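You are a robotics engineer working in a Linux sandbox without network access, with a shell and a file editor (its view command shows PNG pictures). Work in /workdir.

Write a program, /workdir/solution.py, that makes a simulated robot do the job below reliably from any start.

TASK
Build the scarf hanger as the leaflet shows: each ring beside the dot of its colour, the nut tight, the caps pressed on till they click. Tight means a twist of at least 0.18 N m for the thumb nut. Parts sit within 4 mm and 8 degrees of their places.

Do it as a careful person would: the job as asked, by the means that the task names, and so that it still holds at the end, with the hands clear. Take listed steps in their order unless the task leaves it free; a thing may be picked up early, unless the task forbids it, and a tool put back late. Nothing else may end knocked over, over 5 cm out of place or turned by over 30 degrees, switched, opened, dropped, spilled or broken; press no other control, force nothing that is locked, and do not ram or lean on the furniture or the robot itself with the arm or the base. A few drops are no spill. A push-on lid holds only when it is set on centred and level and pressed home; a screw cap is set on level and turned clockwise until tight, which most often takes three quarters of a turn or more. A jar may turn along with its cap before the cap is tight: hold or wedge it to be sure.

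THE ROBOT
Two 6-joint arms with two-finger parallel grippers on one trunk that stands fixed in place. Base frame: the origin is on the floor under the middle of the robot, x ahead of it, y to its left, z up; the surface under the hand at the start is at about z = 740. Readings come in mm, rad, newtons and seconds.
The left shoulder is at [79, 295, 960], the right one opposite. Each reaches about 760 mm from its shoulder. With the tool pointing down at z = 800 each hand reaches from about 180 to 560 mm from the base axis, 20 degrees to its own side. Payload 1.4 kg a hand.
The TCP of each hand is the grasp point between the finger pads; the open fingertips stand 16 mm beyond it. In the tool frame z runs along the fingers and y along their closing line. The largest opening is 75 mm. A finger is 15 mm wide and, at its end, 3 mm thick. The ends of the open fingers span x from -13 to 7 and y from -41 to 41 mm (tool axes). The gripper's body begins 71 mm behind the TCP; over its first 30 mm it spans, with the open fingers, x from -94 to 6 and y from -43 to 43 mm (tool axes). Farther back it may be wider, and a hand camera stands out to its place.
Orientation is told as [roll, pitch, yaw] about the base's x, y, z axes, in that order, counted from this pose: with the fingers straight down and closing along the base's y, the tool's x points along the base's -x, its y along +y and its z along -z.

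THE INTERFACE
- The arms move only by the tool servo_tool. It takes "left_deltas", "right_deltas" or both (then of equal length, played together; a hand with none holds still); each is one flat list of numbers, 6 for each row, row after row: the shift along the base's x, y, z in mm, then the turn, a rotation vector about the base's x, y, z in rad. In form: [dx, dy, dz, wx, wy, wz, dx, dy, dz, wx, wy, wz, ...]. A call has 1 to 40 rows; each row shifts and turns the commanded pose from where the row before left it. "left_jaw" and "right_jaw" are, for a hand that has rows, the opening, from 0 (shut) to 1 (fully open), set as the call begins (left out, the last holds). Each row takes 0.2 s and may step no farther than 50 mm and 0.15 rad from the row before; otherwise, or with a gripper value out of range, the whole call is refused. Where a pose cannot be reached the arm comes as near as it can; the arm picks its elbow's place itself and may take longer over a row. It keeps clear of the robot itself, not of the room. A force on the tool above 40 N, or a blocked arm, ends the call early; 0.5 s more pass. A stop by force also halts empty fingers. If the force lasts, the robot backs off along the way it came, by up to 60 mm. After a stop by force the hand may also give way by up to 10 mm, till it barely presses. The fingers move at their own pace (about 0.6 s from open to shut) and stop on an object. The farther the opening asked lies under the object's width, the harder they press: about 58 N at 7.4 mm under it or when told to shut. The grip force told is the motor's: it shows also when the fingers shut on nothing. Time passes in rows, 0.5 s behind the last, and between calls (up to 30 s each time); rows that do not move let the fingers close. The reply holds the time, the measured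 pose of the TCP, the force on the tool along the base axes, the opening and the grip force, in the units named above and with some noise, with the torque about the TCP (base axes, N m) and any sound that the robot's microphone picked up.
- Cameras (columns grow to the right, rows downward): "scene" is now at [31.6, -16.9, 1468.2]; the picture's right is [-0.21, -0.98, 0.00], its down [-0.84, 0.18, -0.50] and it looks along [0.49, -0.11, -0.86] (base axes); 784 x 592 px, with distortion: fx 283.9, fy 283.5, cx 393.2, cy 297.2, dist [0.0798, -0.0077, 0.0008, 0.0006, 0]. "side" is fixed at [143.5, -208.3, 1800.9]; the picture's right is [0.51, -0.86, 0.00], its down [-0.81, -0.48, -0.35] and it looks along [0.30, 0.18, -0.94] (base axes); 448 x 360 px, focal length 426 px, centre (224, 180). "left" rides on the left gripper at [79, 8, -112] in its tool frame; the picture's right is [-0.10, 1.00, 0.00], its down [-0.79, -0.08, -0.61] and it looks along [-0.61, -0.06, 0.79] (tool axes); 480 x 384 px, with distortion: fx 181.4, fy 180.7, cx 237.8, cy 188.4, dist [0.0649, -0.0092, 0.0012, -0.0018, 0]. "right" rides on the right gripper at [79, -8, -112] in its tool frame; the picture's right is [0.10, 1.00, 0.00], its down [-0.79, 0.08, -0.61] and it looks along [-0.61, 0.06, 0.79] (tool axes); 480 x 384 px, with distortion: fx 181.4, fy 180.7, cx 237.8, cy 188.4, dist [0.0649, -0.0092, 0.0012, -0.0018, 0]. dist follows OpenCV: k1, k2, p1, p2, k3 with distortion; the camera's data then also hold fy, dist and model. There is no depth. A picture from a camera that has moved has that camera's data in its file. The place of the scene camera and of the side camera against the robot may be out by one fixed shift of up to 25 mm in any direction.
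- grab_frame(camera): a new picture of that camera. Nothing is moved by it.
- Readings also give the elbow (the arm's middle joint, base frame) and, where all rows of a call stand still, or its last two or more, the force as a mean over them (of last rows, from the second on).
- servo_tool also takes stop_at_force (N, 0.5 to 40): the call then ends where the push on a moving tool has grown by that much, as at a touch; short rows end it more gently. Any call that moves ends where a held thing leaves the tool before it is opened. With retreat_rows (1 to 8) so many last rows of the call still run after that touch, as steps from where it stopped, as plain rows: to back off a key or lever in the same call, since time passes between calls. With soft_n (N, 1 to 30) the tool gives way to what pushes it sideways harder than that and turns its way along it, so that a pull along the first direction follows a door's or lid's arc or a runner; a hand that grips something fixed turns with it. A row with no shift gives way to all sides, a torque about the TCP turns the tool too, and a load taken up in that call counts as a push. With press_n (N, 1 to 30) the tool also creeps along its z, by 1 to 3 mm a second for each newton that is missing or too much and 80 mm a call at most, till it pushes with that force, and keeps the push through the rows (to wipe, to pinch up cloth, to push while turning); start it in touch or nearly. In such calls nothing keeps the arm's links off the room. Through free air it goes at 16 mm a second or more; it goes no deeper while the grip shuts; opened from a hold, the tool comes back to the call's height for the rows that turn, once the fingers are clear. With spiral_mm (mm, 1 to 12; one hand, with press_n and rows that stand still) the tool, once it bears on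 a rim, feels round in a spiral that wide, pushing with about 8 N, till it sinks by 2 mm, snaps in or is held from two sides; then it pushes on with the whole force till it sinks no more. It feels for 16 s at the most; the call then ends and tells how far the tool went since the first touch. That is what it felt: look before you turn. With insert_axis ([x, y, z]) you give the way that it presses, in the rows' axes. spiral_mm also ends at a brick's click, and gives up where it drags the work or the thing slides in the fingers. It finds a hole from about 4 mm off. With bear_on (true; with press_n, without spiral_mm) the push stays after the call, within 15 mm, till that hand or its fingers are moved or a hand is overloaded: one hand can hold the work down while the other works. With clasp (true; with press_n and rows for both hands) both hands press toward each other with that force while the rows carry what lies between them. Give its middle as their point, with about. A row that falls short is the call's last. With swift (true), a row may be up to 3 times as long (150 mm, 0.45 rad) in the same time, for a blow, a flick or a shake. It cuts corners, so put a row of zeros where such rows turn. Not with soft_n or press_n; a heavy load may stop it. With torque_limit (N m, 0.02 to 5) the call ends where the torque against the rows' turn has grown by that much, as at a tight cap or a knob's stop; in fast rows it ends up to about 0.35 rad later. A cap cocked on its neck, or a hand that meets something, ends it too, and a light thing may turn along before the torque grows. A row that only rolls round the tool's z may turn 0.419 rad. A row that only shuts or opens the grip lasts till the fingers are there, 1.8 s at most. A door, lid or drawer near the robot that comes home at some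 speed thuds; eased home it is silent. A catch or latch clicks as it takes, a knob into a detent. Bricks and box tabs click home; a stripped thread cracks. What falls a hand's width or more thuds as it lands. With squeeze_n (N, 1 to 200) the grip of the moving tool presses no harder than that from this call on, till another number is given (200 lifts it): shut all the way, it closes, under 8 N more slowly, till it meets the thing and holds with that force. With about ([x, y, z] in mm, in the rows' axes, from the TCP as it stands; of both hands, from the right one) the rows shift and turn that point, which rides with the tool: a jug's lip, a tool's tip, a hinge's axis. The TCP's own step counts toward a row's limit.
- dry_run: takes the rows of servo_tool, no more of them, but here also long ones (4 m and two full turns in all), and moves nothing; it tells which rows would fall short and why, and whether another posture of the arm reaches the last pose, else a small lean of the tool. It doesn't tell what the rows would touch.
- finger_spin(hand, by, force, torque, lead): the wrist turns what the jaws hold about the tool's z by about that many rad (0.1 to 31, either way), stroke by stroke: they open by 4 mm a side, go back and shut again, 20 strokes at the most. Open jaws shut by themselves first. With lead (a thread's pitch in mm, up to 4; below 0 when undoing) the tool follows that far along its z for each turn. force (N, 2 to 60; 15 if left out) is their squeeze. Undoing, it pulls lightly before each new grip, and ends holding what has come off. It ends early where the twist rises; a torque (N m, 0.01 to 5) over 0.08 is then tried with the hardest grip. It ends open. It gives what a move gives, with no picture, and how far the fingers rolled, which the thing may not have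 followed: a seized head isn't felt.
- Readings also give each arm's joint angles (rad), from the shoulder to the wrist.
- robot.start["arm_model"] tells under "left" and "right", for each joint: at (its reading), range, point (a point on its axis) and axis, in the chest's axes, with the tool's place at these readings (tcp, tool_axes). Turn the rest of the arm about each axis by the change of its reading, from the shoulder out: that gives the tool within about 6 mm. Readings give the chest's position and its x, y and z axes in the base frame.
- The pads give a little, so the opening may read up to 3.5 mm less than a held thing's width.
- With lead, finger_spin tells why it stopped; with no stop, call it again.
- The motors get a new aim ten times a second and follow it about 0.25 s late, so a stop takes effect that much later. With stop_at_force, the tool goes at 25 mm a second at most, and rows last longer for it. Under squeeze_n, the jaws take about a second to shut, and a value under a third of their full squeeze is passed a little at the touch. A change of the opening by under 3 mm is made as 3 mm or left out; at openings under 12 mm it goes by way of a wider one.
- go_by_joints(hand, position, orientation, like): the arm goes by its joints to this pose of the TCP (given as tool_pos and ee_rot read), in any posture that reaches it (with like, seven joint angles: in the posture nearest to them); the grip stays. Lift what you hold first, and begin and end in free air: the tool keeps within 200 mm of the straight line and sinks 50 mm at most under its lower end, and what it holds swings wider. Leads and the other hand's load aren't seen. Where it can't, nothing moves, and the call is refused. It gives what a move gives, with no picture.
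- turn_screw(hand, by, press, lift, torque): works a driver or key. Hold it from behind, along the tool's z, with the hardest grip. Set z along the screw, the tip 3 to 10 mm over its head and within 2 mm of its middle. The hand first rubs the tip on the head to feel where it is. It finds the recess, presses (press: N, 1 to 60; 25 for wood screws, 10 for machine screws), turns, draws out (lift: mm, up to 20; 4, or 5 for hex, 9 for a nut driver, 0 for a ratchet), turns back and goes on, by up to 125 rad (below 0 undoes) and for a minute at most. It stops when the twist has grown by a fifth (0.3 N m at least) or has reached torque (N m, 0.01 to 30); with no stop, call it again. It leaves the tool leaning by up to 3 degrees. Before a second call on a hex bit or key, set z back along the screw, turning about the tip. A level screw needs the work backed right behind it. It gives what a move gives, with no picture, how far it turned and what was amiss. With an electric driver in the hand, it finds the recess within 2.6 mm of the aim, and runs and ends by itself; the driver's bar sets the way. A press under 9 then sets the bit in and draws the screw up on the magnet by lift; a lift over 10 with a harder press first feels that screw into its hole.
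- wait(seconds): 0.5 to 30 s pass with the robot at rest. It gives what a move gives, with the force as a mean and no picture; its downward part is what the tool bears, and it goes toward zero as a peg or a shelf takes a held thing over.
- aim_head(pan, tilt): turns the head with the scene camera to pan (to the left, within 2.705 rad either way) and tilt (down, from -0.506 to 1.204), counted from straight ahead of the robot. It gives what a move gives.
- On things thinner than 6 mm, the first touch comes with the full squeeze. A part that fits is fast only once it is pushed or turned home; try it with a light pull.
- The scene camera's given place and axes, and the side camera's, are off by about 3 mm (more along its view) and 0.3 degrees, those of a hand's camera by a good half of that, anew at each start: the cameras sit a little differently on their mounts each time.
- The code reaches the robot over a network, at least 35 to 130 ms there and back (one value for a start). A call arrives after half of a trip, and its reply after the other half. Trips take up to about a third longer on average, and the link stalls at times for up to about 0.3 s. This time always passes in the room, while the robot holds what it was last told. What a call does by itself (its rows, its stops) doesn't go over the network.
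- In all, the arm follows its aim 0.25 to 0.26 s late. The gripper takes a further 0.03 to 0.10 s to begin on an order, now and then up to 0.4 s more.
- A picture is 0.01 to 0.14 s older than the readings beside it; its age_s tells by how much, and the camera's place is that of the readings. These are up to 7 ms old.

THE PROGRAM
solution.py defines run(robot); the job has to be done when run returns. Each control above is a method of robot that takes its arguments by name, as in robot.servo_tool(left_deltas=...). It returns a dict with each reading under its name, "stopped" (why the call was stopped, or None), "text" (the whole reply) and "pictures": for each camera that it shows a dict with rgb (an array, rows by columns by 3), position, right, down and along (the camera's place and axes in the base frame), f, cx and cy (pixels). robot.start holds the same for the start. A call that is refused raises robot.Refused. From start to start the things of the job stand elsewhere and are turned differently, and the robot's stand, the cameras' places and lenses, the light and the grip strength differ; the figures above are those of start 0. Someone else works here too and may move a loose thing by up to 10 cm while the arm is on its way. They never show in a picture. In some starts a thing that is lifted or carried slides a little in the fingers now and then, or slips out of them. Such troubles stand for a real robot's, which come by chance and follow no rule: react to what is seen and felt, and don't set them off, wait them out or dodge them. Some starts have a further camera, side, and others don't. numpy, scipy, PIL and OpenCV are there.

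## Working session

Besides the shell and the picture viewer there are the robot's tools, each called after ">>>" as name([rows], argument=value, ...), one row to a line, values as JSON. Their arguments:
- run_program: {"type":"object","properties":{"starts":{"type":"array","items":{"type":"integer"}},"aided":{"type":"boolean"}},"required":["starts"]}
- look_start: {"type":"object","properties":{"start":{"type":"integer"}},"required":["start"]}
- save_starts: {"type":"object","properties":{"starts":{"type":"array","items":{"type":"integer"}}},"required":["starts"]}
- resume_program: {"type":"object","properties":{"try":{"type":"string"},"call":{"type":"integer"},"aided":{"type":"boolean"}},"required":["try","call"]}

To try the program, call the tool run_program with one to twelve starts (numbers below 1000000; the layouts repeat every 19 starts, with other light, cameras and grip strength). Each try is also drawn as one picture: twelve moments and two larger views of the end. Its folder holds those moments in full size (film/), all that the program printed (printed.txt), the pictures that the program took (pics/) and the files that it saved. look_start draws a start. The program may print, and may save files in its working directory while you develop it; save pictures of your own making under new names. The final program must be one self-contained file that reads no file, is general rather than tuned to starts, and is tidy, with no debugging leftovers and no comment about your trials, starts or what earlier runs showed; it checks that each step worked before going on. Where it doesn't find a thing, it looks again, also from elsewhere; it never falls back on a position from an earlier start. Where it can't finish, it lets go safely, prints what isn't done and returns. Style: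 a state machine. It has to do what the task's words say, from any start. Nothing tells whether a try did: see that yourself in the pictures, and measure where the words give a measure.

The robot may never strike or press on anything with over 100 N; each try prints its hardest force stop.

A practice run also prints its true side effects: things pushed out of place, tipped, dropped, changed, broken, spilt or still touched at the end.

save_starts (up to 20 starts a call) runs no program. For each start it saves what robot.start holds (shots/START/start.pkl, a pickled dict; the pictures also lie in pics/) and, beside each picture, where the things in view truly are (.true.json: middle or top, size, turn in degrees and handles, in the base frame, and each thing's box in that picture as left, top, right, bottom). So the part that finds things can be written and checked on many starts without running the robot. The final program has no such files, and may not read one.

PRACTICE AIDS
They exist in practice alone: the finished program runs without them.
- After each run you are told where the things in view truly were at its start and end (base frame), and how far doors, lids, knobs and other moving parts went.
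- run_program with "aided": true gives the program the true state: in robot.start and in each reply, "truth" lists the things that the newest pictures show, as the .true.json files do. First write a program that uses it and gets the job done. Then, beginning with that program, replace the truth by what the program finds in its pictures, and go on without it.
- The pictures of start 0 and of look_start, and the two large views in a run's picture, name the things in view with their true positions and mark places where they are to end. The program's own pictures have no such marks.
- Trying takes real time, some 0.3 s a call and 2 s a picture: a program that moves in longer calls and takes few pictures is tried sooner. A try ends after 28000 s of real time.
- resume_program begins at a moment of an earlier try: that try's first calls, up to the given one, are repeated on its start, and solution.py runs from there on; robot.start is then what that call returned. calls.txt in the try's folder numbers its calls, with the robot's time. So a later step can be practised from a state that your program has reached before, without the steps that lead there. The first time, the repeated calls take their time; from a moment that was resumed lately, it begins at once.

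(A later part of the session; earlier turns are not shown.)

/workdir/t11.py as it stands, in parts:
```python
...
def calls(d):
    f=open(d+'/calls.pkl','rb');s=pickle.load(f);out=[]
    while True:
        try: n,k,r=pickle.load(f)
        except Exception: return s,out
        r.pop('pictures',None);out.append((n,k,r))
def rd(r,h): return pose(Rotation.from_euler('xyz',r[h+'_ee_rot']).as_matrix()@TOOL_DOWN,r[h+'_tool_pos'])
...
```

```bash
cd /workdir; head -c 29000 src/h_job.py
```

```text
# ---------------------------------------------------------------- the job

PARKED = {"left": np.array([215.0, 520.0, 220.0, 0.6, 0.0]), "right": np.array([215.0, -520.0, 220.0, -0.6, 0.0])}
HEAD_AIMS = ((0.0, 0.95), (-0.15, 0.85), (0.15, 1.05))
SNUG_TWIST, FINAL_TWIST = 0.12, 0.36
PATIENCE, MOST_STEPS = 10, 300


class Hold:
    """A part in a hand. Its grip is its pose in the tool's frame."""

    def __init__(self, grasp, lying, view):
        self.arm, self.kind, self.width = grasp.arm, grasp.kind, grasp.arm.width
        self.pivot = flat(*grasp.spot[:2], 0, 0)
        self.outline = self.kind.outline - np.r_[grasp.spot[:2], np.zeros(9)]
        self.grip = inv(self.arm.tool) @ lying
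        self.grip[1, 3] -= (self.grip @ self.pivot)[1, 3]
        self.grip = self.first_grip = self.fitted(view, [2.0, 0.4, 0.2, 0.003, 0.003, 0.09])

    @property
    def pose(self):
        return self.arm.tool @ self.grip

    @property
    def lost(self):
        return self.arm.width < self.width / 2

    def load(self):
        rim = self.kind.rim[::4, :2]
        return carry(self.grip, np.c_[rim, np.zeros(len(rim))])

    def fitted(self, view, spread):
        """The grip that a view shows. The spread is along the pads, across them and upward."""
        spread = np.array(spread) * [1, 1, 1, 1, 1, 0.01 if self.kind.is_round else 1]
        frame = flat(0, 0, self.arm.stance[3], 0)
        fit = best_fit(view.within(frame), self.outline, inv(frame) @ self.pose @ self.pivot, spread)
        note("grip", fit, view.within(frame), gap(fit.pose, inv(frame) @ self.pose @ self.pivot)[:3], self.arm.width)
        return inv(self.arm.tool) @ frame @ fit.pose @ inv(self.pivot) if fit.share > 0.25 else self.grip

    def follow(self, view):
        """Keeps up with the part as it settles in the fingers. A picture cannot tell whether it slid along
        them or down, so one that has slid has to be taken anew."""
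        spread = [2.5, 0.3, 0.1, 0.003, 0.01, 1] if self.kind.is_round else [2.0, 0.25, 0.5, 0.012, 0.035, 0.02]
        step = gap(self.fitted(view, spread), self.grip)
        self.grip = nudged(self.grip, step * (0.5 if self.kind.is_round and norm(step[:3]) < 1.2 else 1))
        slid = gap(self.grip @ self.pivot, self.first_grip @ self.pivot)
        note("slid", slid[:3], np.degrees(slid[3:]))
        if self.lost or norm(slid[:3]) > (1.4 if self.kind.is_round else 2.5) or norm(slid[3:]) > 0.14:
            raise Trouble(f"the {self.kind.name} has slid in the fingers")


class State(enum.Enum):
    EXPLORE = "find the bar, the table and the leaflet"
    CALIBRATE = "learn where an arm truly is"
    SURVEY = "find the bar and the loose parts again"
    PLAN = "choose the next step"
    SEARCH = "look for a missing part with the hands' cameras"
    SLIDE = "slide the bar to where there is room"
    PICK = "take a part"
    LAY = "set the part down on the table"
    MOUNT = "put the part on its pin"
    INSPECT = "see that the part sits in its seat"
    TIGHTEN = "turn the nut tight"
    PRESS = "press a cap home"
    RECOVER = "let go safely after a trouble"
    FINISH = "clear the hands and tell what is not done"
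    END = "stop"


class Builder:
    """The state machine. Each state has a method of its name, which gives the next state."""

    def __init__(self, robot):
        self.robot, self.state = robot, State.EXPLORE
        self.arms = left, right = [Arm(robot, hand) for hand in HANDS]
        left.peer, right.peer = right, left
        self.bench = self.hop = self.hold = self.site = None
        self.scene_drop, self.setbacks, self.relocating = 0.0, 0, False

    def run(self):
        for step in itertools.count():
            if self.state is State.END:
                break
            if step == MOST_STEPS:
                self.setbacks, self.state = PATIENCE + 1, State.RECOVER
            checkpoint(self)
            try:
                self.state = getattr(self, self.state.name.lower())()
            except (Trouble, self.robot.Refused) as trouble:
                print(f"Trying to {self.state.value}: {trouble}.")
                self.setbacks += 1
                self.state = State.RECOVER if self.setbacks <= PATIENCE + 3 else State.FINISH

    @property
    def seat(self):
        """The first seat whose part is not yet fast."""
        return next((seat for seat in self.bench.seats if not seat.done), None)

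    # -------- moving and looking

    def travel(self, arm, goal, width=None, load=NO_LOAD, slack=0):
        for attempt, slack in enumerate((slack, TIGHT, TIGHT, TIGHT)):
            obstacles = self.bench.obstacles(slack=slack)
            stances = self.bench.route(arm, obstacles, goal, arm.width if width is None else width, load)
            if stances is not None:
                arm.move(tool_at(stances), width=width, rest=2)
                if effort(arm.stance, goal) < 35:
                    return
            elif attempt in (1, 2):
                arm.shift([-8, 0, 25, 0, 0, 0], pace=0.25)
        raise Trouble(f"the {arm.hand} hand has no free way")

    def park(self):
        for arm in self.arms:
            if effort(arm.stance, PARKED[arm.hand]) > 50:
                self.travel(arm, PARKED[arm.hand])

    def scene(self):
        view = View(self.robot.grab_frame(camera="scene")["pictures"]["scene"])
        view.pose[2, 3] -= self.scene_drop
        return view

    def look(self, arm):
        return self.bench.prepared(arm.look())

    def sight_bar(self, view):
        """The bar's pose as a hand's view shows it."""
        fit = self.bench.fit_bar(view, [(self.hold.kind, self.hold.pose)] if self.hold else [])
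        if fit.share < 0.5:
            raise Trouble("the bar is not where it was")
        self.bench.bar = levelled(fit.pose)
        return fit.pose

    # -------- finding out

    def explore(self):
        for arm in self.arms:
            arm.move(tool_at(between(arm.stance, PARKED[arm.hand], 8)), width=WIDE_OPEN)
        pan, tilt = HEAD_AIMS[self.setbacks % len(HEAD_AIMS)]
        self.robot.aim_head(pan=pan, tilt=tilt)
        view = self.scene()
        x, y = np.meshgrid(np.arange(380, 560, 6), np.arange(-350, 350, 6))
        view.balance(np.c_[x.ravel(), y.ravel(), np.full(x.size, TABLE)])
        fit = find_bar(view, (200, -400), (760, 400))
        self.scene_drop += fit.pose[2, 3] - TABLE
        view.pose[2, 3] -= fit.pose[2, 3] - TABLE
        bar = levelled(fit.pose)
        low, high = find_table(view, bar)
        leaflet = find_leaflet(view, (low[0] + 150, bar[1, 3] - 250), (high[0] - 60, bar[1, 3] + 250))
        colours = read_dots(view, bar)
        if leaflet is None or colours is None:
            raise Trouble("the leaflet or the dots are not in sight")
        self.bench = Bench(bar, colours, low, high, leaflet)
        note("bench", bar[:2, 3], np.degrees(yaw_of(bar)), low, high, leaflet[:2, 3], colours)
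        return State.SURVEY

    def calibrate(self):
        bench, arm = self.bench, next(arm for arm in self.arms if not arm.calibration.done)
        arm.calibration = calibration = Calibration(arm.hand, arm.calibration.mount)
        for stance in calibration_stances(bench, arm):
            known = len(calibration.sightings)
            self.travel(arm, stance, slack=WIDE if known < 2 else 0)
            view = self.look(arm)
            spread = np.array([20, 20, 8, 0.05, 0.05, 0.06]) / (1 + known / 2)
            fit = seek_bar(view, bench.bar_outline, bench.bar, spread)
            note("bar", arm.hand, fit, view)
            if fit.count > 90 and fit.share > 0.65:
                note("calib", calibration.add(arm.reading, view, fit, bench.bar), fit.count)
        self.park()
        fit = bench.fit_bar(bench.prepared(self.scene()))
        if len(calibration.sightings) < 5 or fit.share < 0.5 or bar_apart(fit.pose, bench.bar) > 3:
            raise Trouble("the bar has not stayed in sight and in place")
        calibration.done = True
        return State.PLAN

    def survey(self):
        self.park()
        if self.setbacks > PATIENCE:
            return State.FINISH
        bench, view = self.bench, self.bench.prepared(self.scene())
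        fit = bench.fit_bar(view)
        if fit.share < 0.5:
            fit = find_bar(view, bench.low - 40, bench.high)
        bench.bar = levelled(fit.pose)
        find_parts(bench, view)
        note("survey", view, fit, [part.kind.name[:2] for part in bench.parts])
        return State.PLAN

    def search(self):
        bench, kind = self.bench, self.seat.kind
        marks = bench.bare[::5]
        view = bench.prepared(self.scene())
        worth = np.where(view.shows(view.project(marks)), 1.0, 5.0)
        views = [outlooks(bench, arm, (*bench.low - 100, 60, -2.2, 0), (*bench.high, 130, 2.2, 0.7), marks, ROOMY)
                 for arm in self.arms]
        for _ in range(10):
            arm, (stances, shown) = max(zip(self.arms, views), key=lambda pair: (pair[1][1] @ worth).max())
            best = np.argmax(shown @ worth)
            worth[shown[best]] *= 0.1
            if effort(arm.peer.stance, PARKED[arm.peer.hand]) > 50:
                self.park()
            self.travel(arm, stances[best], width=WIDE_OPEN)
            view = self.look(arm)
            found = sightings(view, table_view(bench, view, view.pose[:2, 3] - 260, view.pose[:2, 3] + 260), kind, 1)
            note("search", view, stances[best], len(found))
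            if found:
                bench.parts += found
                self.park()
                return State.PLAN
        raise Trouble(f"the {kind.name} is nowhere to be seen")

    def plan(self):
        bench, seat = self.bench, self.seat
        if not all(arm.calibration.done for arm in self.arms):
            return State.CALIBRATE
        if seat is None:
            return State.FINISH
        if seat.filled and not seat.checked:
            return State.INSPECT
        if seat.filled and seat.kind is CAP:
            return State.PRESS
        if seat.filled and np.isfinite(plan_tightening(self.arms, bench.bar, bench.obstacles(BAR)).cost):
            return State.TIGHTEN
        if self.site is None or not self.relocating and bar_apart(self.site, bench.bar) > 15:
            self.site = choose_site(bench, self.arms)
            self.relocating = self.site is not bench.bar
        staying = not self.relocating
        zone = bench.reserved(bench.bar if staying else self.site)
        wanted = [part for part in bench.parts if part.kind is seat.kind]
        in_way = [part for part in bench.parts if lies_in(zone, part) and not (staying and part in wanted)]
        if in_way and (seat.filled or not staying or not seat.kind.is_round):
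            self.hop = plan_fetch(bench, self.arms, in_way, zone)
        elif not staying:
            return State.SLIDE
        elif seat.filled:
            self.site = None
            raise Trouble("the nut is out of reach")
        elif not wanted:
            return State.SEARCH
        else:
            self.hop = plan_fetch(bench, self.arms, wanted, zone, seat)
        hop = self.hop
        note("HOP", hop.part.kind.name, hop.grasp.arm.hand, hop.grasp.spot, np.degrees(hop.grasp.pitch), hop.part.pose[:2, 3], hop.goal[:2, 3], bool(hop.seat), hop.cost)
        return State.PICK

    # -------- handling

    def reach_over(self, grasp, lying):
        """Brings the open hand over a thing and looks at it."""
        self.travel(grasp.arm, grasp.stance(lying, LOOK_HEIGHT), width=opening(grasp.width))
        return self.look(grasp.arm)

    def take(self, grasp, lying):
        """Closes the fingers on what lies under them. Tells how high the table is there."""
        arm, tool = grasp.arm, tool_at(grasp.stance(lying))
        arm.approach(tool, (16, 9, 3))
        floor = arm.touch_down(3 + GRIP_HEIGHT)
        height = arm.stance[2]
        if height > 5:
            raise Trouble(f"a finger has landed on something beside the {grasp.kind.name}")
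        arm.rise_to(floor + GRIP_HEIGHT)
        arm.servo(width=0, rest=4)
        note("shut", gap(arm.tool, tool)[:2], arm.tool[2, 3] - floor, height, arm.width)
        if not -4.5 < arm.width - grasp.width < 3:
            raise Trouble(f"the fingers did not close on the {grasp.kind.name}")
        return TABLE + height

    def release(self, arm):
        arm.servo(width=arm.width + 14, rest=3, squeeze_n=200)
        self.hold = None
        arm.withdraw(32)

    def slide(self):
        bench = self.bench
        grasp = sliding_grasp(bench, self.arms, self.site, bench.obstacles(BAR))
        if grasp is None:
            self.site = None
            raise Trouble("no hand can take the bar")
        arm = grasp.arm
        self.sight_bar(self.reach_over(grasp, bench.bar))
        self.take(grasp, bench.bar)
        for _ in range(3):
            self.sight_bar(self.look(arm))
            note("slide", gap(self.site, bench.bar))
            if bar_apart(self.site, bench.bar) < 5:
                break
            grip = inv(bench.bar) @ arm.calibration.true_tool(arm.command)
            if arm.servo(arm.calibration.reading_for(slide(bench.bar, self.site) @ grip), pace=0.2, rest=2):
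                raise Trouble("the bar does not slide")
            bench.bar = self.site
        self.relocating = False
        self.release(arm)
        return State.SURVEY

    def pick(self):
        grasp, part = self.hop.grasp, self.hop.part
        view, kind = self.reach_over(grasp, part.pose), part.kind
        fit = best_fit(view, kind.outline, part.pose, lying_spread(kind, 4, 1.5))
        note("pick", kind.name, fit, view, gap(fit.pose, part.pose)[:3])
        if fit.share < 0.4:
            self.bench.parts.remove(part)
            raise Trouble(f"the {kind.name} is not where it was")
        part.pose = levelled(fit.pose)
        floor = self.take(grasp, part.pose)
        sight = carry(fit.pose, [kind.middle])[0] - view.pose[:3, 3]
        lying = nudged(levelled(fit.pose, fit.pose[2, 3]), np.r_[sight / sight[2] * (floor - fit.pose[2, 3]), 0, 0, 0])
        self.bench.parts.remove(part)
        self.hold = Hold(grasp, lying, self.look(grasp.arm))
        grasp.arm.rise(30)
        return State.MOUNT if self.hop.seat else State.LAY

    def carry_to(self, lift):
        hold = self.hold
        if not hold.lost:
            self.travel(hold.arm, self.hop.end_grasp.stance(self.hop.goal, lift), load=hold.load())
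        if hold.lost:
            raise Trouble(f"the {hold.kind.name} has slipped out of the fingers")

    def set_down(self):
        hold, arm = self.hold, self.hold.arm
        arm.touch_down(hold.pose[2, 3] - TABLE - 2)
        arm.rise_to(arm.tool[2, 3] + 0.7)
        self.bench.parts.append(Part(hold.kind, levelled(hold.pose)))
        self.release(arm)

    def lay(self):
        self.carry_to(26)
        self.set_down()
        return State.SURVEY

    # -------- mounting

    def sight_seat(self):
        """Where the held part has to go, by a new picture of it and of the bar."""
        hold, view = self.hold, self.look(self.hold.arm)
        hold.follow(view)
        bar = self.sight_bar(view)
        x, y, z = (bar @ self.seat.pose)[:3, 3]
        goal = flat(x, y, yaw_of(hold.pose if hold.kind.is_round else bar), z)
        note("sight", gap(hold.pose, goal)[:3], np.degrees(gap(hold.pose, goal)[3:]))
        return goal

    def hover(self, goal, offset):
        """Brings the held part's hole just over its pin, and tells where its seat is."""
        hold, arm = self.hold, self.hold.arm
        for stage in range(6):
            miss = gap(raised(goal, self.seat.lift + 2.5), hold.pose)[:3] + np.r_[offset, 0]
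            if norm(miss[:2]) < 0.4 + 0.12 * stage and miss[2] > -2:
                break
            if miss[2] > 1.2:
                arm.rise_to(arm.tool[2, 3] + miss[2] + 1)
            else:
                arm.shift(np.r_[0.7 * miss[:2], min(miss[2], 0) * 0.7, 0, 0, 0], pace=0.1)
            goal = self.sight_seat()
        return goal

    def comes_free(self, height):
        """Lifts the held part off its pin. Where the bar comes along, sets both down again."""
        arm = self.hold.arm
        before = (self.sight_bar(self.look(arm)) @ self.seat.pose)[2, 3]
        arm.rise_to(arm.tool[2, 3] + height)
        lifted = (self.sight_bar(self.look(arm)) @ self.seat.pose)[2, 3] - before
        note("lifted", lifted)
        if lifted > 2.5:
            arm.touch_down(lifted - 1)
        return lifted <= 2.5

    def thread(self):
        """Puts the held part's hole over its pin, trying again where it lands on the pin's tip."""
        hold, arm, lift = self.hold, self.hold.arm, self.seat.lift

        def depth():
            return goal[2, 3] + lift - hold.pose[2, 3]

        arm.move([raised(self.sight_seat() @ inv(hold.grip), lift + 7)])
        for attempt in range(10):
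            goal = self.hover(self.sight_seat(), 0.4 * np.sqrt(max(attempt - 1, 0)) * turn(2, 2.4 * attempt)[:2, 0])
            arm.rise(depth() - 6.5, pace=0.06, rest=2)
            note("SUNK", attempt, depth(), gap(hold.pose, goal)[:2], arm.push)
            if depth() < 3 and hold.kind.is_round:
                arm.turn_about(hold.pose[:3, 3], [0.2, -0.2, 0], rest=2)
                note("TWISTED", depth(), gap(hold.pose, goal)[:2], arm.push)
            goal = self.sight_seat()
            note("DEPTH", depth(), gap(hold.pose, goal)[:2])
            if depth() > 3 and norm(gap(hold.pose, goal)[:2]) < 3 or not self.comes_free(max(depth(), 0) + 4):
                return goal
        raise Trouble(f"the {hold.kind.name} does not go on its pin")

    def mount(self):
        hold, arm, seat = self.hold, self.hold.arm, self.seat
        self.carry_to(seat.lift + 12)
        clicks = arm.clicks
        goal = self.thread()
        if seat.kind is CAP:
            seat.done = arm.clicks > clicks or arm.press_home()
        elif seat.kind is not NUT:
            arm.touch_down(hold.pose[2, 3] - goal[2, 3])
            note("DOWN", gap(hold.pose, goal), arm.push)
            if hold.pose[2, 3] - goal[2, 3] > 2:
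                arm.turn_about(goal[:3, 3], [0.1, -0.1, 0], rest=2)
                arm.touch_down(0)
                note("DOWN2", gap(hold.pose, goal), arm.push)
        arm.rise_to(arm.tool[2, 3] + 0.7)
        self.release(arm)
        seat.filled = True
        return self.succeeded() if seat.done else State.INSPECT

    def succeeded(self):
        self.setbacks = 0
        return State.SURVEY

    def seat_fit(self, view):
        """The fit of the newest part in its seat, and how far off it sits."""
        seat, bar = self.seat, self.sight_bar(view)
        fit = best_fit(view, seat.kind.outline, bar @ seat.pose, np.array([0.7, 0.7, 3, 0.04, 0.04, 0.04]))
        note("SEATED", seat.kind.name, fit, view, gap(inv(bar) @ fit.pose, seat.pose))
        return fit, gap(inv(bar) @ fit.pose, seat.pose)

    def inspect(self):
        seat, grasp = self.seat, self.hop.end_grasp
        stance = grasp.stance(self.bench.bar @ seat.pose, LOOK_HEIGHT)
        if effort(grasp.arm.stance, stance) > 40:
            self.travel(grasp.arm, stance)
        fit, off = self.seat_fit(self.look(grasp.arm))
        loose = seat.kind in (NUT, CAP)
        if (fit.share < 0.4 or norm(off[:2]) > 3 or off[2] > (seat.lift if loose else 2.7)
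                or abs(off[5]) > 0.1 and not seat.kind.is_round):
            seat.filled = False
            self.bench.parts += [Part(seat.kind, levelled(fit.pose))] * (not seat.kind.is_round)
            raise Trouble(f"the {seat.kind.name} does not sit in its seat")
        seat.checked, seat.done = True, not loose
        return State.SURVEY if loose else self.succeeded()

    def press(self):
        bench, seat = self.bench, self.seat
        costs = [handling_costs(arm, CAP, (bench.bar @ seat.pose)[None], bench.obstacles())[0] for arm in self.arms]
        grasp = easiest(self.arms, CAP, costs)
        if grasp is None:
            raise Trouble("the cap is out of reach")
        arm = grasp.arm
        self.travel(arm, grasp.stance(bench.bar @ seat.pose, LOOK_HEIGHT), width=0)
        self.sight_bar(self.look(arm))
        arm.approach(tool_at(grasp.stance(bench.bar @ seat.pose, CAP.height)), (12, 7, 3))
        clicked, firm = arm.press_home(), arm.push > 0.8 * FIRM_PUSH
        height = arm.stance[2]
        arm.withdraw(32)
        if not (clicked or firm and abs(height - BAR_TOP - CAP.height) < 3):
            raise Trouble("the cap does not click")
        seat.done = True
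        return self.succeeded()

    def stroke(self, plan, nut, idle, snug):
        """Takes the nut and turns it, in one sweep while it runs free and by small steps once it is snug.
        Tells how hard it came to turn."""
        arm = plan.arm

        def commands(first, last):
            yaws = np.linspace(first, last, int(abs(last - first) / 0.12) + 2)[1:]
            return arm.calibration.reading_for(tool_at([(*nut[:2], nut[2] - TABLE + 3, yaw, 0) for yaw in yaws]))

        arm.servo(commands(arm.stance[3], plan.high), rest=2, pace=1.0 if idle else 0.2)
        if effort(arm.stance, np.r_[nut[:2], NUT_GRIP_HEIGHT, plan.high, 0]) > 20:
            raise Trouble("the hand does not get to the nut")
        arm.servo(width=0, rest=6, squeeze_n=200 if snug else 15)
        if not 22 < arm.width < 31:
            raise Trouble("the fingers did not close on the nut")
        twist = 0.0
        if snug:
            for yaw in np.arange(plan.high, plan.low + 0.07, -0.07)[:14]:
                arm.servo(commands(yaw, yaw - 0.07), rest=3)
                twist = arm.twist - np.median(idle or [0.05])
                note("twist", arm.stance, twist, arm.peer.stance)
                if twist > FINAL_TWIST:
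                    break
        elif arm.servo(commands(plan.high, plan.low), rest=2, torque_limit=SNUG_TWIST):
            twist = SNUG_TWIST
        else:
            idle.append(arm.twist)
        note("stroke", arm.stance, arm.twist, twist, arm.peer.stance)
        arm.servo(width=NUT_OPENING, rest=3, squeeze_n=200)
        return twist

    def tighten(self):
        bench, seat = self.bench, self.seat
        plan = plan_tightening(self.arms, bench.bar, bench.obstacles(BAR))
        arm, helper, idle, twist = plan.arm, plan.arm.peer, [], 0.0
        self.travel(arm, np.r_[plan.stud[:2], 55, plan.high, 0], width=NUT_OPENING)
        self.sight_bar(self.look(arm))
        if norm(carry(bench.bar, [[0, STUD_Y, 0]])[0] - plan.stud) > 10:
            raise Trouble("the bar has moved")
        self.travel(helper, plan.steadying.stance(bench.bar, LOOK_HEIGHT), width=opening(plan.steadying.width))
        self.take(plan.steadying, bench.bar)
        nut = (self.sight_bar(self.look(arm)) @ seat.pose)[:3, 3]
        arm.move(tool_at([(*nut[:2], NUT_GRIP_HEIGHT + 16, plan.high, 0)]))
        for _ in range(8 + int(50 / (plan.high - plan.low))):
            twist = self.stroke(plan, nut, idle, twist >= SNUG_TWIST)
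            if twist > FINAL_TWIST:
                break
        arm.withdraw(32)
        self.release(helper)
        if twist <= FINAL_TWIST or self.seat_fit(self.look(arm))[1][2] > 4.5:
            self.setbacks += 2
            raise Trouble("the nut does not come down tight")
        seat.done, self.site = True, None
        return self.succeeded()

    # -------- troubles and the end

    def recover(self):
        if self.bench is None:
            return State.EXPLORE
        hold, hop = self.hold, self.hop
        if hold and not hold.lost:
            seat, hop.seat = hop.seat, None
            if seat and hold.kind is NUT and norm(gap(hold.pose, self.bench.bar @ seat.pose)[:3]) < seat.lift + 4:
                if not self.comes_free(8):
                    seat.filled = True
                    self.release(hold.arm)
                    return State.INSPECT
            hold.arm.withdraw(max(TABLE + 45 - hold.pose[2, 3], 0))
            hop.goal, hop.end_grasp = hop.part.pose, hop.grasp
            return State.LAY
        self.hold = None
        for arm in self.arms:
            if arm.stance[2] < 28:
                self.release(arm)
        return State.SURVEY

    def finish(self):
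        with contextlib.suppress(Trouble, self.robot.Refused):
            if self.hold:
                self.set_down()
            if self.bench:
                self.park()
        seats = self.bench.seats if self.bench else seats_in_order(COLOURS)
        missing = [seat.kind.name for seat in seats if not seat.done]
        print("Not done: " + ", ".join(missing) + "." if missing else "The hanger is built.")
        return State.END
```

```bash
cd /workdir; tail -c +29001 src/h_job.py; cat off.py dump.py t15.py t11.py t_site.py
```

```text
"""python3 off.py RUN_DIR CALL STATE [nstates]: replay from a checkpoint with current sources"""
import sys,glob,os
for f in sorted(glob.glob('/workdir/src/*.py'))+['/workdir/devtail.py']: exec(compile(open(f).read(),f,'exec'))
def resume(d,n,state=None):
    d=os.path.abspath(d);first=min(int(os.path.basename(f)[1:-4]) for f in glob.glob(d+'/s[0-9]*.pkl'));first=first if first>10 else 0
    b=load_state(Replay(d+'/calls.pkl',n-first),d+'/s%d.pkl'%n)
    if state: b.state=State[state]
    return b
def checkpoint(b): print('==',b.state.name)
if __name__=='__main__':
    b=resume(sys.argv[1],int(sys.argv[2]),sys.argv[3]);os.system('rm -rf /workdir/tmp/rp');os.makedirs('/workdir/tmp/rp');os.chdir('/workdir/tmp/rp')
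    try:
        for _ in range(int(sys.argv[4])): checkpoint(b);b.state=getattr(b,b.state.name.lower())()
    except (EOFError,Trouble) as e: print('END',e)
"""dump the best_fit problems of PICK and MOUNT states of a run"""
import sys
src=open(sys.argv[1]+'/solution.py').read() if len(sys.argv)>2 else open('/workdir/solution.py').read()
exec(compile(src,'solution','exec'))
import glob,os,copy
d=os.path.abspath(sys.argv[1]);os.chdir('/workdir/tmp/rp')
calls=[];f=open(d+'/calls.pkl','rb');start=pickle.load(f)
offs=[]
while True:
    p=f.tell()
    try: pickle.load(f)
    except EOFError: break
    offs.append(p)
out=[];cur={}
_bf=best_fit
def best_fit(view,outline,expected,spread,tries=6):
    fit=_bf(view,outline,expected,spread,tries)
    who=sys._getframe(1).f_code.co_name
    if who!='fit_bar':
        fr=sys._getframe(1).f_locals
        kind=fr['self'].kind if who=='fitted' else fr['kind'] if who=='pick' else fr['seat'].kind
        v=dict(view.__dict__);v['rgb']=v['rgb'].astype(np.float16);v['hidden']=v['hidden'].copy()
        out.append(dict(run=os.path.basename(d),who=who if who!='fitted' else sys._getframe(2).f_code.co_name,kind=kind.name,view=v,shift=(kind.outline-outline)[0,:2],expected=expected,spread=np.array(spread),pose=fit.pose,share=fit.share,call=cur['b'].robot.n+cur['b'].robot.base,state=cur['n']))
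    return fit
def note(*a): pass
for n in sorted(int(os.path.basename(x)[1:-4]) for x in glob.glob(d+'/s[0-9]*.pkl')):
    r=Replay(d+'/calls.pkl')
    if n>=len(offs): continue
    r.f.seek(offs[n]);b=load_state(r,d+'/s%d.pkl'%n);cur.update(b=b,n=n)
    if b.state.name in('PICK','MOUNT'):
        try: getattr(b,b.state.name.lower())()
        except (Trouble,EOFError) as e: print(n,e)
pickle.dump(out,open('/workdir/tmp/ds/%s.pkl'%os.path.basename(d),'wb'));print(len(out))
from t11 import *
d=sys.argv[1];s,C=calls(d);h=sys.argv[4]
for i in range(int(sys.argv[2]),int(sys.argv[3])):
    n,k,r=C[i];dl=np.reshape(k.get(h+'_deltas',np.zeros(6)),(-1,6))
    print(i+1,n[:5],len(dl),dl.sum(0)[:3],k.get(h+'_jaw'),'st',stance_of(rd(r,h)),'w',r[h+'_grip_width'],'F',np.array(r.get(h+'_mean force',r[h+'_ft_force'])))
import sys,glob,os,pickle,re
for f in sorted(glob.glob('/workdir/src/*.py'))+['/workdir/devtail.py']: exec(compile(open(f).read(),f,'exec'))
def calls(d):
    f=open(d+'/calls.pkl','rb');s=pickle.load(f);out=[]
    while True:
        try: n,k,r=pickle.load(f)
        except Exception: return s,out
        r.pop('pictures',None);out.append((n,k,r))
def rd(r,h): return pose(Rotation.from_euler('xyz',r[h+'_ee_rot']).as_matrix()@TOOL_DOWN,r[h+'_tool_pos'])
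if __name__=='__main__':
  for d in sys.argv[1:]:
    s,C=calls(d);seen=0
    for i,(n,k,r) in enumerate(C):
        m=re.search(r'(left|right) hand out of reach.*\(row (\d+): (.*)\)',r['text']) or re.search(r'the (left|right) (forearm) (leant.*)',r['text'])
        if m and seen<4:
            seen+=1;h=m[1];T=rd(r,h)
            print(d[-7:],i+1,h,m[2],m[3][:50],'| st',stance_of(T),'q',np.array(r[h+'_joint angles']),'el',np.round(r[h+'_elbow']))
exec(open('/workdir/t_layouts.py').read().split("if __name__")[0])
ims=[];QUIET.add('site')
for s in map(int,sys.argv[1:]) if sys.argv[1:] else range(19):
    B=layout(s);be=B.bench;t0=time.time();o=str(s)
    def do(ps,zone,t=None):
        global o
        o+=' '+('' if t else '-')+ps[0].kind.name[0]
        for _ in range(6):
            try: h=plan_fetch(be,B.arms,ps,zone,t)
            except Trouble: o+='XX';be.parts.remove(ps[0]);return
            o+='%s%s%d'%('' if h.part in ps else '!',h.grasp.arm.hand[0].upper(),round(np.degrees(h.grasp.pitch)))
            h.part.pose=h.goal
            if h.seat: be.parts.remove(h.part);return
            if not t and h.part in ps: return
        o+='LOOP'
    for i,t in enumerate(be.seats):
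        if i in (0,3):
            site=choose_site(be,B.arms);zone=be.reserved(site)
            if i==3: im=draw(be,[(BAR,site)]+[(t.kind,site@t.pose) for t in be.seats[:8]]);cv2.putText(im,str(s),(5,20),0,.7,(0,0,0),2);ims.append(im[:300])
            for p in [p for p in be.parts if lies_in(zone,p)]: do([p],zone)
            if site is not be.bar: g=gap(site,be.bar);sg=sliding_grasp(be,B.arms,site,be.obstacles(BAR));o+=' [%d,%d,%d]%s'%(g[0],g[1],np.degrees(g[5]),sg and (sg.spot[0],round(np.degrees(sg.pitch))))
            be.bar=site
        ps=[p for p in be.parts if p.kind is t.kind]
        if ps: do(ps,be.reserved(be.bar),t)
        t.filled=t.done=True
        if t.kind is NUT: tp=plan_tightening(B.arms,be.bar,be.obstacles(BAR));o+='(%.1f %s %.1f %s)'%(tp.cost,tp.arm.hand[0],tp.high-tp.low,tp.steadying and round(np.degrees(tp.steadying.pitch)))
    print(o,'%.0fs'%(time.time()-t0),flush=True)
import mont;mont.mont(ims,"/workdir/tmp/site%d.png"%len(ims),4,.8)
```

```bash
cd /workdir; grep -nE "^==|^Trying|SUNK|DEPTH|lifted|HOP|DOWN|SEATED" runs/026_start31/printed.txt | cut -c1-170 | head -90
```

```text
1:== 0 EXPLORE 0s real 0
3:== 4 SURVEY 6s real 7
5:== 5 PLAN 6s real 10
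6:== 5 CALIBRATE 6s real 10
13:== 22 PLAN 57s real 43
14:== 22 CALIBRATE 57s real 43
22:== 38 PLAN 99s real 76
24:== 38 SLIDE 99s real 89
29:== 57 SURVEY 139s real 116
31:== 59 PLAN 146s real 122
32:HOP hook left [15.88 86.92 -0.7   7.8 ] 0.00 [566.95 234.95] [ 436.03 -105.89] True 1.42
33:== 59 PICK 146s real 122
37:== 72 MOUNT 167s real 137
56:SUNK 0 -0.35 [ 0.89 -0.64] 2.18
60:DEPTH -0.43 [ 0.55 -0.87]
61:lifted -0.08
65:SUNK 1 -1.50 [ 1.63 -2.64] 1.14
69:DEPTH -0.75 [ 1.45 -2.18]
70:lifted 0.26
80:SUNK 2 1.12 [ 0.24 -0.45] 1.92
84:DEPTH 0.27 [ 0.22 -0.49]
85:lifted 0.59
104:SUNK 3 2.66 [ 0.79 -0.09] 0.11
108:DEPTH 2.93 [1.24 0.31]
109:lifted 0.03
131:SUNK 4 0.03 [ 1.64 -2.15] 0.40
135:DEPTH -0.69 [ 1.44 -2.42]
136:lifted 0.81
158:SUNK 5 0.55 [ 0.63 -1.04] 1.33
162:DEPTH 0.10 [ 1.12 -0.95]
163:lifted 0.71
170:SUNK 6 0.34 [ 0.67 -0.8 ] -0.18
174:DEPTH -0.11 [ 0.87 -0.43]
175:lifted 0.58
194:SUNK 7 0.64 [ 0.29 -1.14] 1.50
198:DEPTH 0.04 [ 0.22 -1.  ]
199:lifted 1.12
221:SUNK 8 0.02 [ 3.84 -2.81] 2.02
225:DEPTH -0.25 [ 3.97 -2.97]
226:lifted 1.58
247:Trying to put the part on its pin: the hook has slid in the fingers.
248:== 236 RECOVER 292s real 305
249:== 237 LAY 294s real 306
250:Trying to set the part down on the table: the left hand met nothing below it.
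251:== 243 RECOVER 307s real 318
252:== 244 LAY 309s real 320
253:== 252 SURVEY 321s real 329
255:== 254 PLAN 327s real 335
256:HOP hook left [15.88 86.92 -0.7   7.8 ] 0.00 [575.81 243.24] [ 435.59 -106.09] True 1.42
257:== 254 PICK 327s real 335
261:== 268 MOUNT 348s real 349
271:SUNK 0 0.59 [ 0.08 -1.2 ] 1.67
275:DEPTH -0.20 [-0.09 -0.78]
276:lifted 0.97
289:SUNK 1 0.07 [ 0.66 -1.38] 1.66
293:DEPTH -0.23 [ 0.52 -1.18]
294:lifted 0.47
307:SUNK 2 0.34 [ 0.47 -0.68] 1.80
311:DEPTH 0.06 [ 0.1  -0.87]
312:lifted 0.26
334:SUNK 3 1.11 [ 1.49 -1.13] 0.53
338:DEPTH 0.75 [ 1.6  -0.55]
339:lifted 0.85
361:SUNK 4 -0.19 [ 0.76 -2.67] 0.82
365:DEPTH -0.34 [ 0.7  -2.34]
366:lifted 0.68
388:SUNK 5 0.25 [ 1.7 -2.6] 0.92
392:DEPTH -0.26 [ 1.73 -3.02]
393:lifted 0.21
406:SUNK 6 -0.37 [ 1.76 -2.01] 0.52
410:DEPTH -0.96 [ 2.22 -1.16]
411:lifted 0.09
430:SUNK 7 0.55 [ 0.96 -3.22] 0.83
434:DEPTH -0.46 [ 0.65 -2.68]
435:lifted 0.82
457:SUNK 8 0.69 [ 4.41 -1.58] 1.99
461:DEPTH -0.10 [ 4.64 -1.55]
462:lifted 0.69
478:SUNK 9 0.57 [ 0.63 -0.37] 0.99
482:DEPTH 0.32 [ 0.49 -0.76]
483:lifted 0.39
484:Trying to put the part on its pin: the hook does not go on its pin.
485:== 444 RECOVER 485s real 522
486:== 445 LAY 487s real 523
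487:== 451 SURVEY 501s real 532
489:== 453 PLAN 506s real 537
490:HOP hook left [15.88 86.92 -0.7   7.8 ] 0.00 [577.78 243.92] [ 435.41 -106.05] True 1.42
491:== 453 PICK 506s real 537
495:== 467 MOUNT 528s real 550
511:SUNK 0 0.13 [ 1.73 -2.34] 1.33
```

```bash
cd /workdir; for d in runs/026_start*; do echo "## $d"; grep -nE "^Trying|^Not done|is built" $d/printed.txt | cut -c1-130|head -14; done
```

```text
## runs/026_start22
17:Trying to learn where an arm truly is: the right hand has no free way.
24:Trying to learn where an arm truly is: the right hand has no free way.
31:Trying to learn where an arm truly is: the right hand has no free way.
38:Trying to learn where an arm truly is: the right hand has no free way.
45:Trying to learn where an arm truly is: the right hand has no free way.
52:Trying to learn where an arm truly is: the right hand has no free way.
59:Trying to learn where an arm truly is: the right hand has no free way.
66:Trying to learn where an arm truly is: the right hand has no free way.
73:Trying to learn where an arm truly is: the right hand has no free way.
80:Trying to learn where an arm truly is: the right hand has no free way.
87:Trying to learn where an arm truly is: the right hand has no free way.
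91:Not done: hook, clamp disc, thumb nut, pink ring, orange ring, green ring, blue ring, purple ring, cap, cap, cap, cap, cap.
## runs/026_start25
59:Trying to put the part on its pin: the hook has slid in the fingers.
268:Trying to put the part on its pin: the hook has slid in the fingers.
514:Trying to put the part on its pin: the hook does not go on its pin.
558:Trying to put the part on its pin: the hook has slid in the fingers.
605:Trying to choose the next step: no hand can bring the clamp disc to its place.
610:Trying to choose the next step: no hand can bring the clamp disc to its place.
615:Trying to choose the next step: no hand can bring the clamp disc to its place.
620:Trying to choose the next step: no hand can bring the clamp disc to its place.
625:Trying to choose the next step: no hand can bring the clamp disc to its place.
630:Trying to choose the next step: no hand can bring the clamp disc to its place.
635:Trying to choose the next step: no hand can bring the clamp disc to its place.
640:Trying to choose the next step: no hand can bring the clamp disc to its place.
649:Trying to take a part: the fingers did not close on the clamp disc.
654:Trying to choose the next step: no hand can bring the clamp disc to its place.
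## runs/026_start29
21:Trying to learn where an arm truly is: the right hand has no free way.
31:Trying to learn where an arm truly is: the right hand has no free way.
41:Trying to learn where an arm truly is: the right hand has no free way.
51:Trying to learn where an arm truly is: the right hand has no free way.
61:Trying to learn where an arm truly is: the right hand has no free way.
71:Trying to learn where an arm truly is: the right hand has no free way.
81:Trying to learn where an arm truly is: the right hand has no free way.
91:Trying to learn where an arm truly is: the right hand has no free way.
101:Trying to learn where an arm truly is: the right hand has no free way.
111:Trying to learn where an arm truly is: the right hand has no free way.
121:Trying to learn where an arm truly is: the right hand has no free way.
125:Not done: hook, clamp disc, thumb nut, pink ring, orange ring, green ring, blue ring, purple ring, cap, cap, cap, cap, cap.
## runs/026_start31
247:Trying to put the part on its pin: the hook has slid in the fingers.
250:Trying to set the part down on the table: the left hand met nothing below it.
484:Trying to put the part on its pin: the hook does not go on its pin.
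648:Trying to take a part: the thumb nut is not where it was.
686:Trying to turn the nut tight: the fingers did not close on the bar.
696:Trying to turn the nut tight: the fingers did not close on the nut.
703:Trying to turn the nut tight: the fingers did not close on the bar.
1130:Trying to put the part on its pin: the cap has slid in the fingers.
1147:Trying to put the part on its pin: the cap has slid in the fingers.
1177:Trying to put the part on its pin: the cap has slid in the fingers.
1258:The hanger is built.
## runs/026_start34
256:Trying to turn the nut tight: the fingers did not close on the bar.
263:Trying to turn the nut tight: the fingers did not close on the bar.
270:Trying to turn the nut tight: the fingers did not close on the bar.
277:Trying to turn the nut tight: the fingers did not close on the bar.
329:Trying to take a part: the pink ring is not where it was.
345:Trying to look for a missing part with the hands' cameras: the pink ring is nowhere to be seen.
361:Trying to look for a missing part with the hands' cameras: the pink ring is nowhere to be seen.
377:Trying to look for a missing part with the hands' cameras: the pink ring is nowhere to be seen.
393:Trying to look for a missing part with the hands' cameras: the pink ring is nowhere to be seen.
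409:Trying to look for a missing part with the hands' cameras: the pink ring is nowhere to be seen.
425:Trying to look for a missing part with the hands' cameras: the pink ring is nowhere to be seen.
441:Trying to look for a missing part with the hands' cameras: the pink ring is nowhere to be seen.
457:Trying to look for a missing part with the hands' cameras: the pink ring is nowhere to be seen.
473:Trying to look for a missing part with the hands' cameras: the pink ring is nowhere to be seen.
## runs/026_start37
110:Trying to put the part on its pin: the clamp disc has slid in the fingers.
193:Trying to turn the nut tight: the fingers did not close on the bar.
200:Trying to turn the nut tight: the fingers did not close on the bar.
207:Trying to turn the nut tight: the fingers did not close on the bar.
225:Trying to take a part: the purple ring is not where it was.
240:Trying to turn the nut tight: the fingers did not close on the bar.
256:Trying to turn the nut tight: the fingers did not close on the bar.
273:Trying to turn the nut tight: the fingers did not close on the bar.
289:Trying to turn the nut tight: the fingers did not close on the bar.
296:Trying to turn the nut tight: the fingers did not close on the bar.
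310:Trying to choose the next step: the nut is out of reach.
326:Trying to turn the nut tight: the fingers did not close on the bar.
330:Not done: thumb nut, pink ring, orange ring, green ring, blue ring, purple ring, cap, cap, cap, cap, cap.
## runs/026_start38
154:Trying to put the part on its pin: the clamp disc has slid in the fingers.
200:Trying to find the bar and the loose parts again: the left hand has no free way.
207:Trying to find the bar and the loose parts again: the left hand has no free way.
214:Trying to find the bar and the loose parts again: the left hand has no free way.
221:Trying to find the bar and the loose parts again: the left hand has no free way.
228:Trying to find the bar and the loose parts again: the left hand has no free way.
235:Trying to find the bar and the loose parts again: the left hand has no free way.
242:Trying to find the bar and the loose parts again: the left hand has no free way.
249:Trying to find the bar and the loose parts again: the left hand has no free way.
256:Trying to find the bar and the loose parts again: the left hand has no free way.
263:Trying to find the bar and the loose parts again: the left hand has no free way.
270:Trying to find the bar and the loose parts again: the left hand has no free way.
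277:Trying to find the bar and the loose parts again: the left hand has no free way.
284:Trying to find the bar and the loose parts again: the left hand has no free way.
## runs/026_start46
20:Trying to learn where an arm truly is: the right hand has no free way.
30:Trying to learn where an arm truly is: the right hand has no free way.
40:Trying to learn where an arm truly is: the right hand has no free way.
203:Trying to turn the nut tight: the fingers did not close on the bar.
210:Trying to turn the nut tight: the fingers did not close on the bar.
217:Trying to turn the nut tight: the fingers did not close on the bar.
223:Trying to turn the nut tight: the right hand met nothing below it.
229:Trying to turn the nut tight: the right hand met nothing below it.
236:Trying to turn the nut tight: the fingers did not close on the bar.
242:Trying to turn the nut tight: the right hand met nothing below it.
248:Trying to turn the nut tight: the right hand met nothing below it.
255:Trying to turn the nut tight: the fingers did not close on the bar.
262:Trying to turn the nut tight: the fingers did not close on the bar.
269:Trying to turn the nut tight: the fingers did not close on the bar.
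```

```bash
cd /workdir; sed -n 33,85p runs/026_start31/printed.txt | cut -c1-170; python3 t15.py runs/026_start31 72 112 left | cut -c1-170
```

```text
== 59 PICK 146s real 122
pick hook n97/0.82 p[567.83 236.3  738.76] r[-0.2   0.21 49.96] sw0.01 [ 0.87  1.36 -1.24]
shut [ 0.26 -0.27] 2.43 -0.13 9.20
grip n49/0.74 p[556.66 213.51 739.75] r[ 0.07 -0.02 47.68] sw0.01 [ 1.67  0.46 -0.12] 9.20
== 72 MOUNT 167s real 137
grip n53/0.76 p[ 159.35 -323.13  776.49] r[ 1.64  1.54 47.29] sw0.09 [-0.61  0.27 -0.1 ] 9.20
slid [0.61 0.27 0.1 ] [0.39 2.68 0.41]
sight [ 2.55 12.77 33.52] [-1.63  1.55  7.03]
grip n55/0.79 p[ 195.56 -303.26  772.94] r[-0.36  0.28 47.08] sw0.06 [-0.08  0.04  0.03] 9.20
slid [0.68 0.3  0.07] [0.7  3.02 0.59]
sight [ 0.84  0.29 33.09] [-0.28 -0.36 -0.03]
grip n57/0.81 p[ 195.14 -302.3   769.26] r[-0.25  0.74 47.23] sw0.07 [-0.2  -0.03  0.01] 9.20
slid [0.88 0.28 0.05] [0.96 3.41 0.42]
sight [ 0.06 -0.15 29.3 ] [-0.74 -0.24  0.02]
grip n58/0.83 p[ 194.84 -301.61  765.71] r[-0.19  0.65 47.25] sw0.05 [-0.05  0.01  0.01] 9.20
slid [0.93 0.28 0.03] [1.07 3.39 0.4 ]
sight [-1.    0.48 25.95] [-0.65 -0.19  0.14]
grip n55/0.79 p[ 195.03 -302.05  765.24] r[-0.16  0.88 47.24] sw0.04 [-0.11 -0.03  0.03] 9.20
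slid [ 1.04  0.25 -0.01] [1.22 3.57 0.42]
sight [-0.88  0.1  25.52] [-0.88 -0.16  0.01]
grip n55/0.79 p[ 194.97 -302.58  764.19] r[-0.15  0.98 47.28] sw0.05 [ 0.01 -0.01 -0.03] 9.20
slid [1.03 0.24 0.03] [1.18 3.65 0.37]
sight [-0.42 -0.2  24.56] [-0.98 -0.15  0.04]
SUNK 0 -0.35 [ 0.89 -0.64] 2.18
grip n57/0.81 p[ 196.08 -303.58  762.84] r[-0.41  1.14 47.34] sw0.06 [ 0.08 -0.03 -0.01] 9.20
slid [0.95 0.21 0.04] [1.19 3.55 0.31]
sight [ 0.55 -0.87 23.63] [-1.14 -0.4   0.  ]
DEPTH -0.43 [ 0.55 -0.87]
lifted -0.08
grip n59/0.84 p[ 196.68 -301.43  766.38] r[-0.14  0.4  47.36] sw0.11 [ 0.1   0.   -0.12] 9.20
slid [0.86 0.22 0.17] [1.04 3.26 0.29]
sight [-0.17 -0.09 27.45] [-0.4  -0.14  0.03]
SUNK 1 -1.50 [ 1.63 -2.64] 1.14
grip n59/0.84 p[ 196.33 -304.56  762.62] r[-0.62  1.17 47.19] sw0.08 [ 0.07 -0.01 -0.05] 9.20
slid [0.79 0.21 0.22] [1.14 3.42 0.45]
sight [ 1.45 -2.18 23.95] [-1.17 -0.61 -0.31]
DEPTH -0.75 [ 1.45 -2.18]
lifted 0.26
grip n57/0.81 p[ 196.95 -300.59  766.34] r[ 0.05  0.52 47.25] sw0.07 [-0.1   0.01 -0.01] 9.20
slid [0.89 0.22 0.23] [1.12 3.48 0.4 ]
sight [-1.18  0.26 26.14] [-0.52  0.05 -0.15]
grip n57/0.81 p[ 197.29 -304.31  771.16] r[-0.13  0.87 47.25] sw0.06 [-0.05 -0.04  0.03] 9.20
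slid [0.94 0.18 0.19] [1.11 3.58 0.4 ]
sight [ 1.45 -2.5  31.92] [-0.87 -0.13 -0.31]
grip n56/0.80 p[ 196.93 -302.04  765.06] r[-0.13  0.82 47.25] sw0.07 [ 0.06  0.02 -0.06] 9.20
slid [0.88 0.2  0.26] [1.12 3.54 0.4 ]
sight [-0.05 -0.55 24.42] [-0.82 -0.13 -0.42]
SUNK 2 1.12 [ 0.24 -0.45] 1.92
grip n54/0.74 p[ 197.13 -302.16  762.8 ] r[-0.27  1.1  47.21] sw0.05 [-0.08  0.    0.15] 8.90
slid [0.96 0.2  0.1 ] [1.37 3.63 0.43]
sight [ 0.22 -0.49 22.93] [-1.11 -0.27 -0.43]
DEPTH 0.27 [ 0.22 -0.49]
lifted 0.59
73 servo 27 [-168.1 -396.     7.6] None st [ 354.82 -106.89   43.11    0.86   -0.05] w 9.2 F [-0.66  0.85 -0.1 ]Traceback (most recent call last):
  File "/workdir/t15.py", line 5, in <module>
    print(i+1,n[:5],len(dl),dl.sum(0)[:3],k.get(h+'_jaw'),'st',stance_of(rd(r,h)),'w',r[h+'_grip_width'],'F',np.array(r.get(h+'_mean force',r[h+'_ft_force'])))
                                                                         ~~^^^^^
  File "/workdir/t11.py", line 9, in rd
    def rd(r,h): return pose(Rotation.from_euler('xyz',r[h+'_ee_rot']).as_matrix()@TOOL_DOWN,r[h+'_tool_pos'])
                                                       ~^^^^^^^^^^^^^
KeyError: 'left_ee_rot'
```

```bash
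cd /workdir; cat > t15.py <<'E'
from t11 import *
d=sys.argv[1];s,C=calls(d);h=sys.argv[4];prev=None
for i in range(int(sys.argv[2]),int(sys.argv[3])):
    n,k,r=C[i]
    if h+'_ee_rot' not in r: continue
    dl=np.reshape(k.get(h+'_deltas',np.zeros(6)),(-1,6));q=np.array(r[h+'_joint angles']);T=rd(r,h)
    print(i+1,len(dl),dl.sum(0)[:3],k.get(h+'_jaw',''),'moved',T[:3,3]-(prev[0] if prev else 0),'dq',np.round(1000*(q-(prev[1] if prev else 0))).astype(int),'w',r[h+'_grip_width'],'F',np.array(r.get(h+'_mean force',r[h+'_ft_force'])))
    prev=T[:3,3],q
print(q)
E
python3 t15.py runs/026_start31 72 135 left | cut -c1-170
```

```text
73 27 [-168.1 -396.     7.6]  moved [ 355.4 -105.8  799.3] dq [ 838 1007    0 1059 1045 1518 1696] w 9.2 F [-0.66  0.85 -0.1 ]
75 5 [-1.7 -2.4 -3.9]  moved [-0.6 -2.  -4. ] dq [  17   35    0  -59   27   48 -101] w 9.2 F [ 0.2  0.  -0.4]
77 3 [-0.6 -0.2 -5.2]  moved [-1.1 -0.5 -3.7] dq [  4   3   0   9 -13   0   0] w 9.2 F [ 0.2 -0.1  1. ]
79 2 [ 0.   0.1 -2.5]  moved [-0.5  0.6 -3.6] dq [ 0  4  0  9 -8  0  0] w 9.2 F [-1.5  1.1  0.8]
81 2 [ 0.7 -0.3 -0.2]  moved [ 0.5 -0.1 -0.5] dq [-2  3  0 -4  0  0  0] w 9.2 F [-1.6  1.7 -0.1]
83 2 [ 0.6 -0.1  0. ]  moved [ 0.3 -0.4 -1. ] dq [ 0  4  0 -3  0  0  0] w 9.2 F [-1.4  1.3 -0.5]
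85 6 [ 0.  -0.1 -7.9]  moved [ 1.3 -0.3 -1.3] dq [  0   0   0   3 -13   0  -2] w 9.2 F [ 0.6  -0.45  2.18]
88 2 [-0.1  0.1  9.5]  moved [-1.2  1.   0.6] dq [-2  0  0  0  9  0 -1] w 9.2 F [-0.9  0.  -0.2]
89 2 [0.  0.  3.3]  moved [0.  0.1 3. ] dq [  0   0   0 -12  16   0   0] w 9.2 F [-3.7  4.8  1. ]
92 7 [  0.1  -0.1 -10.8]  moved [ 1.7 -2.4 -3.6] dq [  2   3   0   7 -23   0   0] w 9.2 F [-1.77  1.84  1.14]
95 2 [0.  0.1 7.5]  moved [-0.8  1.6  1.5] dq [-2 -1  0 -4 11  0 -2] w 9.2 F [ 0.1 -0.4 -0.9]
96 2 [0.  0.  2.4]  moved [-0.7  1.1  0. ] dq [0 0 0 0 7 0 0] w 9.2 F [-0.3  0.1 -1.2]
97 2 [0.  0.  2.4]  moved [-0.8 -0.3  1.6] dq [ 2  0  0 -5  7  0  0] w 9.2 F [-0.6  0.5 -0.3]
98 2 [0.  0.  1.5]  moved [0.1 0.1 0.5] dq [ 0  0  0 -2  3  0  0] w 9.2 F [-1.2  1.4 -0.2]
101 2 [ 0.9 -0.5 -0.3]  moved [ 2.7 -2.3  4.9] dq [ -2   0   0 -22  12   0  -2] w 9.2 F [-2.2  2.5 -0.6]
103 3 [-1.   1.4 -4.4]  moved [-1.8  1.3 -6.1] dq [  2   1   0  22 -21   0   2] w 9.2 F [ 3.3 -3.6 -0.7]
105 6 [ 0.  -0.1 -7.7]  moved [ 0.3  0.1 -2.4] dq [  0   0   0   9 -10   0   0] w 8.9 F [-0.15  0.96  1.92]
108 2 [0.  0.  6.4]  moved [0.1 0.3 0.3] dq [-2  0  0  0  0  0  0] w 9.2 F [ 0.8 -0.7 -0.6]
109 2 [0. 0. 4.]  moved [-1.   0.5  1. ] dq [ 2 -1  0 -3  9  0  0] w 9.2 F [ 0.8 -0.2 -0.9]
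110 2 [0.  0.  2.9]  moved [-0.1  0.5  3.5] dq [ 0 -2  0 -9 15  0  0] w 9.2 F [ 0.7 -0.7 -0.2]
113 2 [ 1.  -0.1 -0.8]  moved [0.5 0.4 0. ] dq [-2  0  0  0  0  0 -2] w 9.2 F [0.  0.  0.2]
115 2 [ 0.9 -0.2 -0.6]  moved [ 0.  -0.2 -0.3] dq [0 0 0 0 0 0 0] w 9.2 F [-0.8  0.5 -0.7]
117 2 [ 1.  -0.1 -0.7]  moved [ 1.6 -0.7  1.5] dq [-2  0  0 -7 -1  0 -1] w 8.9 F [-1.7  0.9 -0.7]
119 2 [ 0.   1.  -2.2]  moved [ 1.8 -0.6 -0.5] dq [-1  2  0  2 -7  0 -2] w 8.9 F [-0.4 -0.8 -0.1]
121 2 [-0.7  1.4 -2.1]  moved [-2.   2.  -4.6] dq [  0   0   0  17 -13   0   0] w 8.9 F [-0.6 -0.3  0.8]
123 5 [ 0.   0.  -6.5]  moved [ 0.8 -0.2 -2.9] dq [  0   1   0  11 -15   0  -2] w 8.9 F [-1.43  1.28  0.11]
126 2 [0.  0.  6.9]  moved [-0.8  0.8  1.8] dq [ 0 -1  0 -7 14  0  0] w 8.9 F [-1.2 -0.2 -0.2]
127 2 [0.  0.  5.1]  moved [-0.1  0.5  3. ] dq [ -2   0   0 -13  15   0   0] w 8.9 F [-0.3  0.9 -0.2]
128 2 [0.  0.  2.1]  moved [-0.3  0.3  1.3] dq [ 0 -2  0  0  6  0  0] w 8.9 F [ 0.4  0.3 -0.6]
129 2 [0.  0.  1.5]  moved [ 0.4 -0.4  2.2] dq [ 0 -2  0 -7  7  0  0] w 8.9 F [ 0.3 -0.5 -0.5]
132 2 [-0.2 -1.  -1.7]  moved [ 0.4 -0.5  0.8] dq [ 2  2  0 -3  1  0  0] w 8.9 F [-1.   1.1  0.2]
134 2 [-0.7 -0.4 -2.4]  moved [-0.6 -1.3 -1. ] dq [ 1 -2  0  3 -7  0  0] w 8.9 F [ 1.7 -1.3 -0.6]
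[0.85 1.05 0.   0.99 1.07 1.57 1.58]
```

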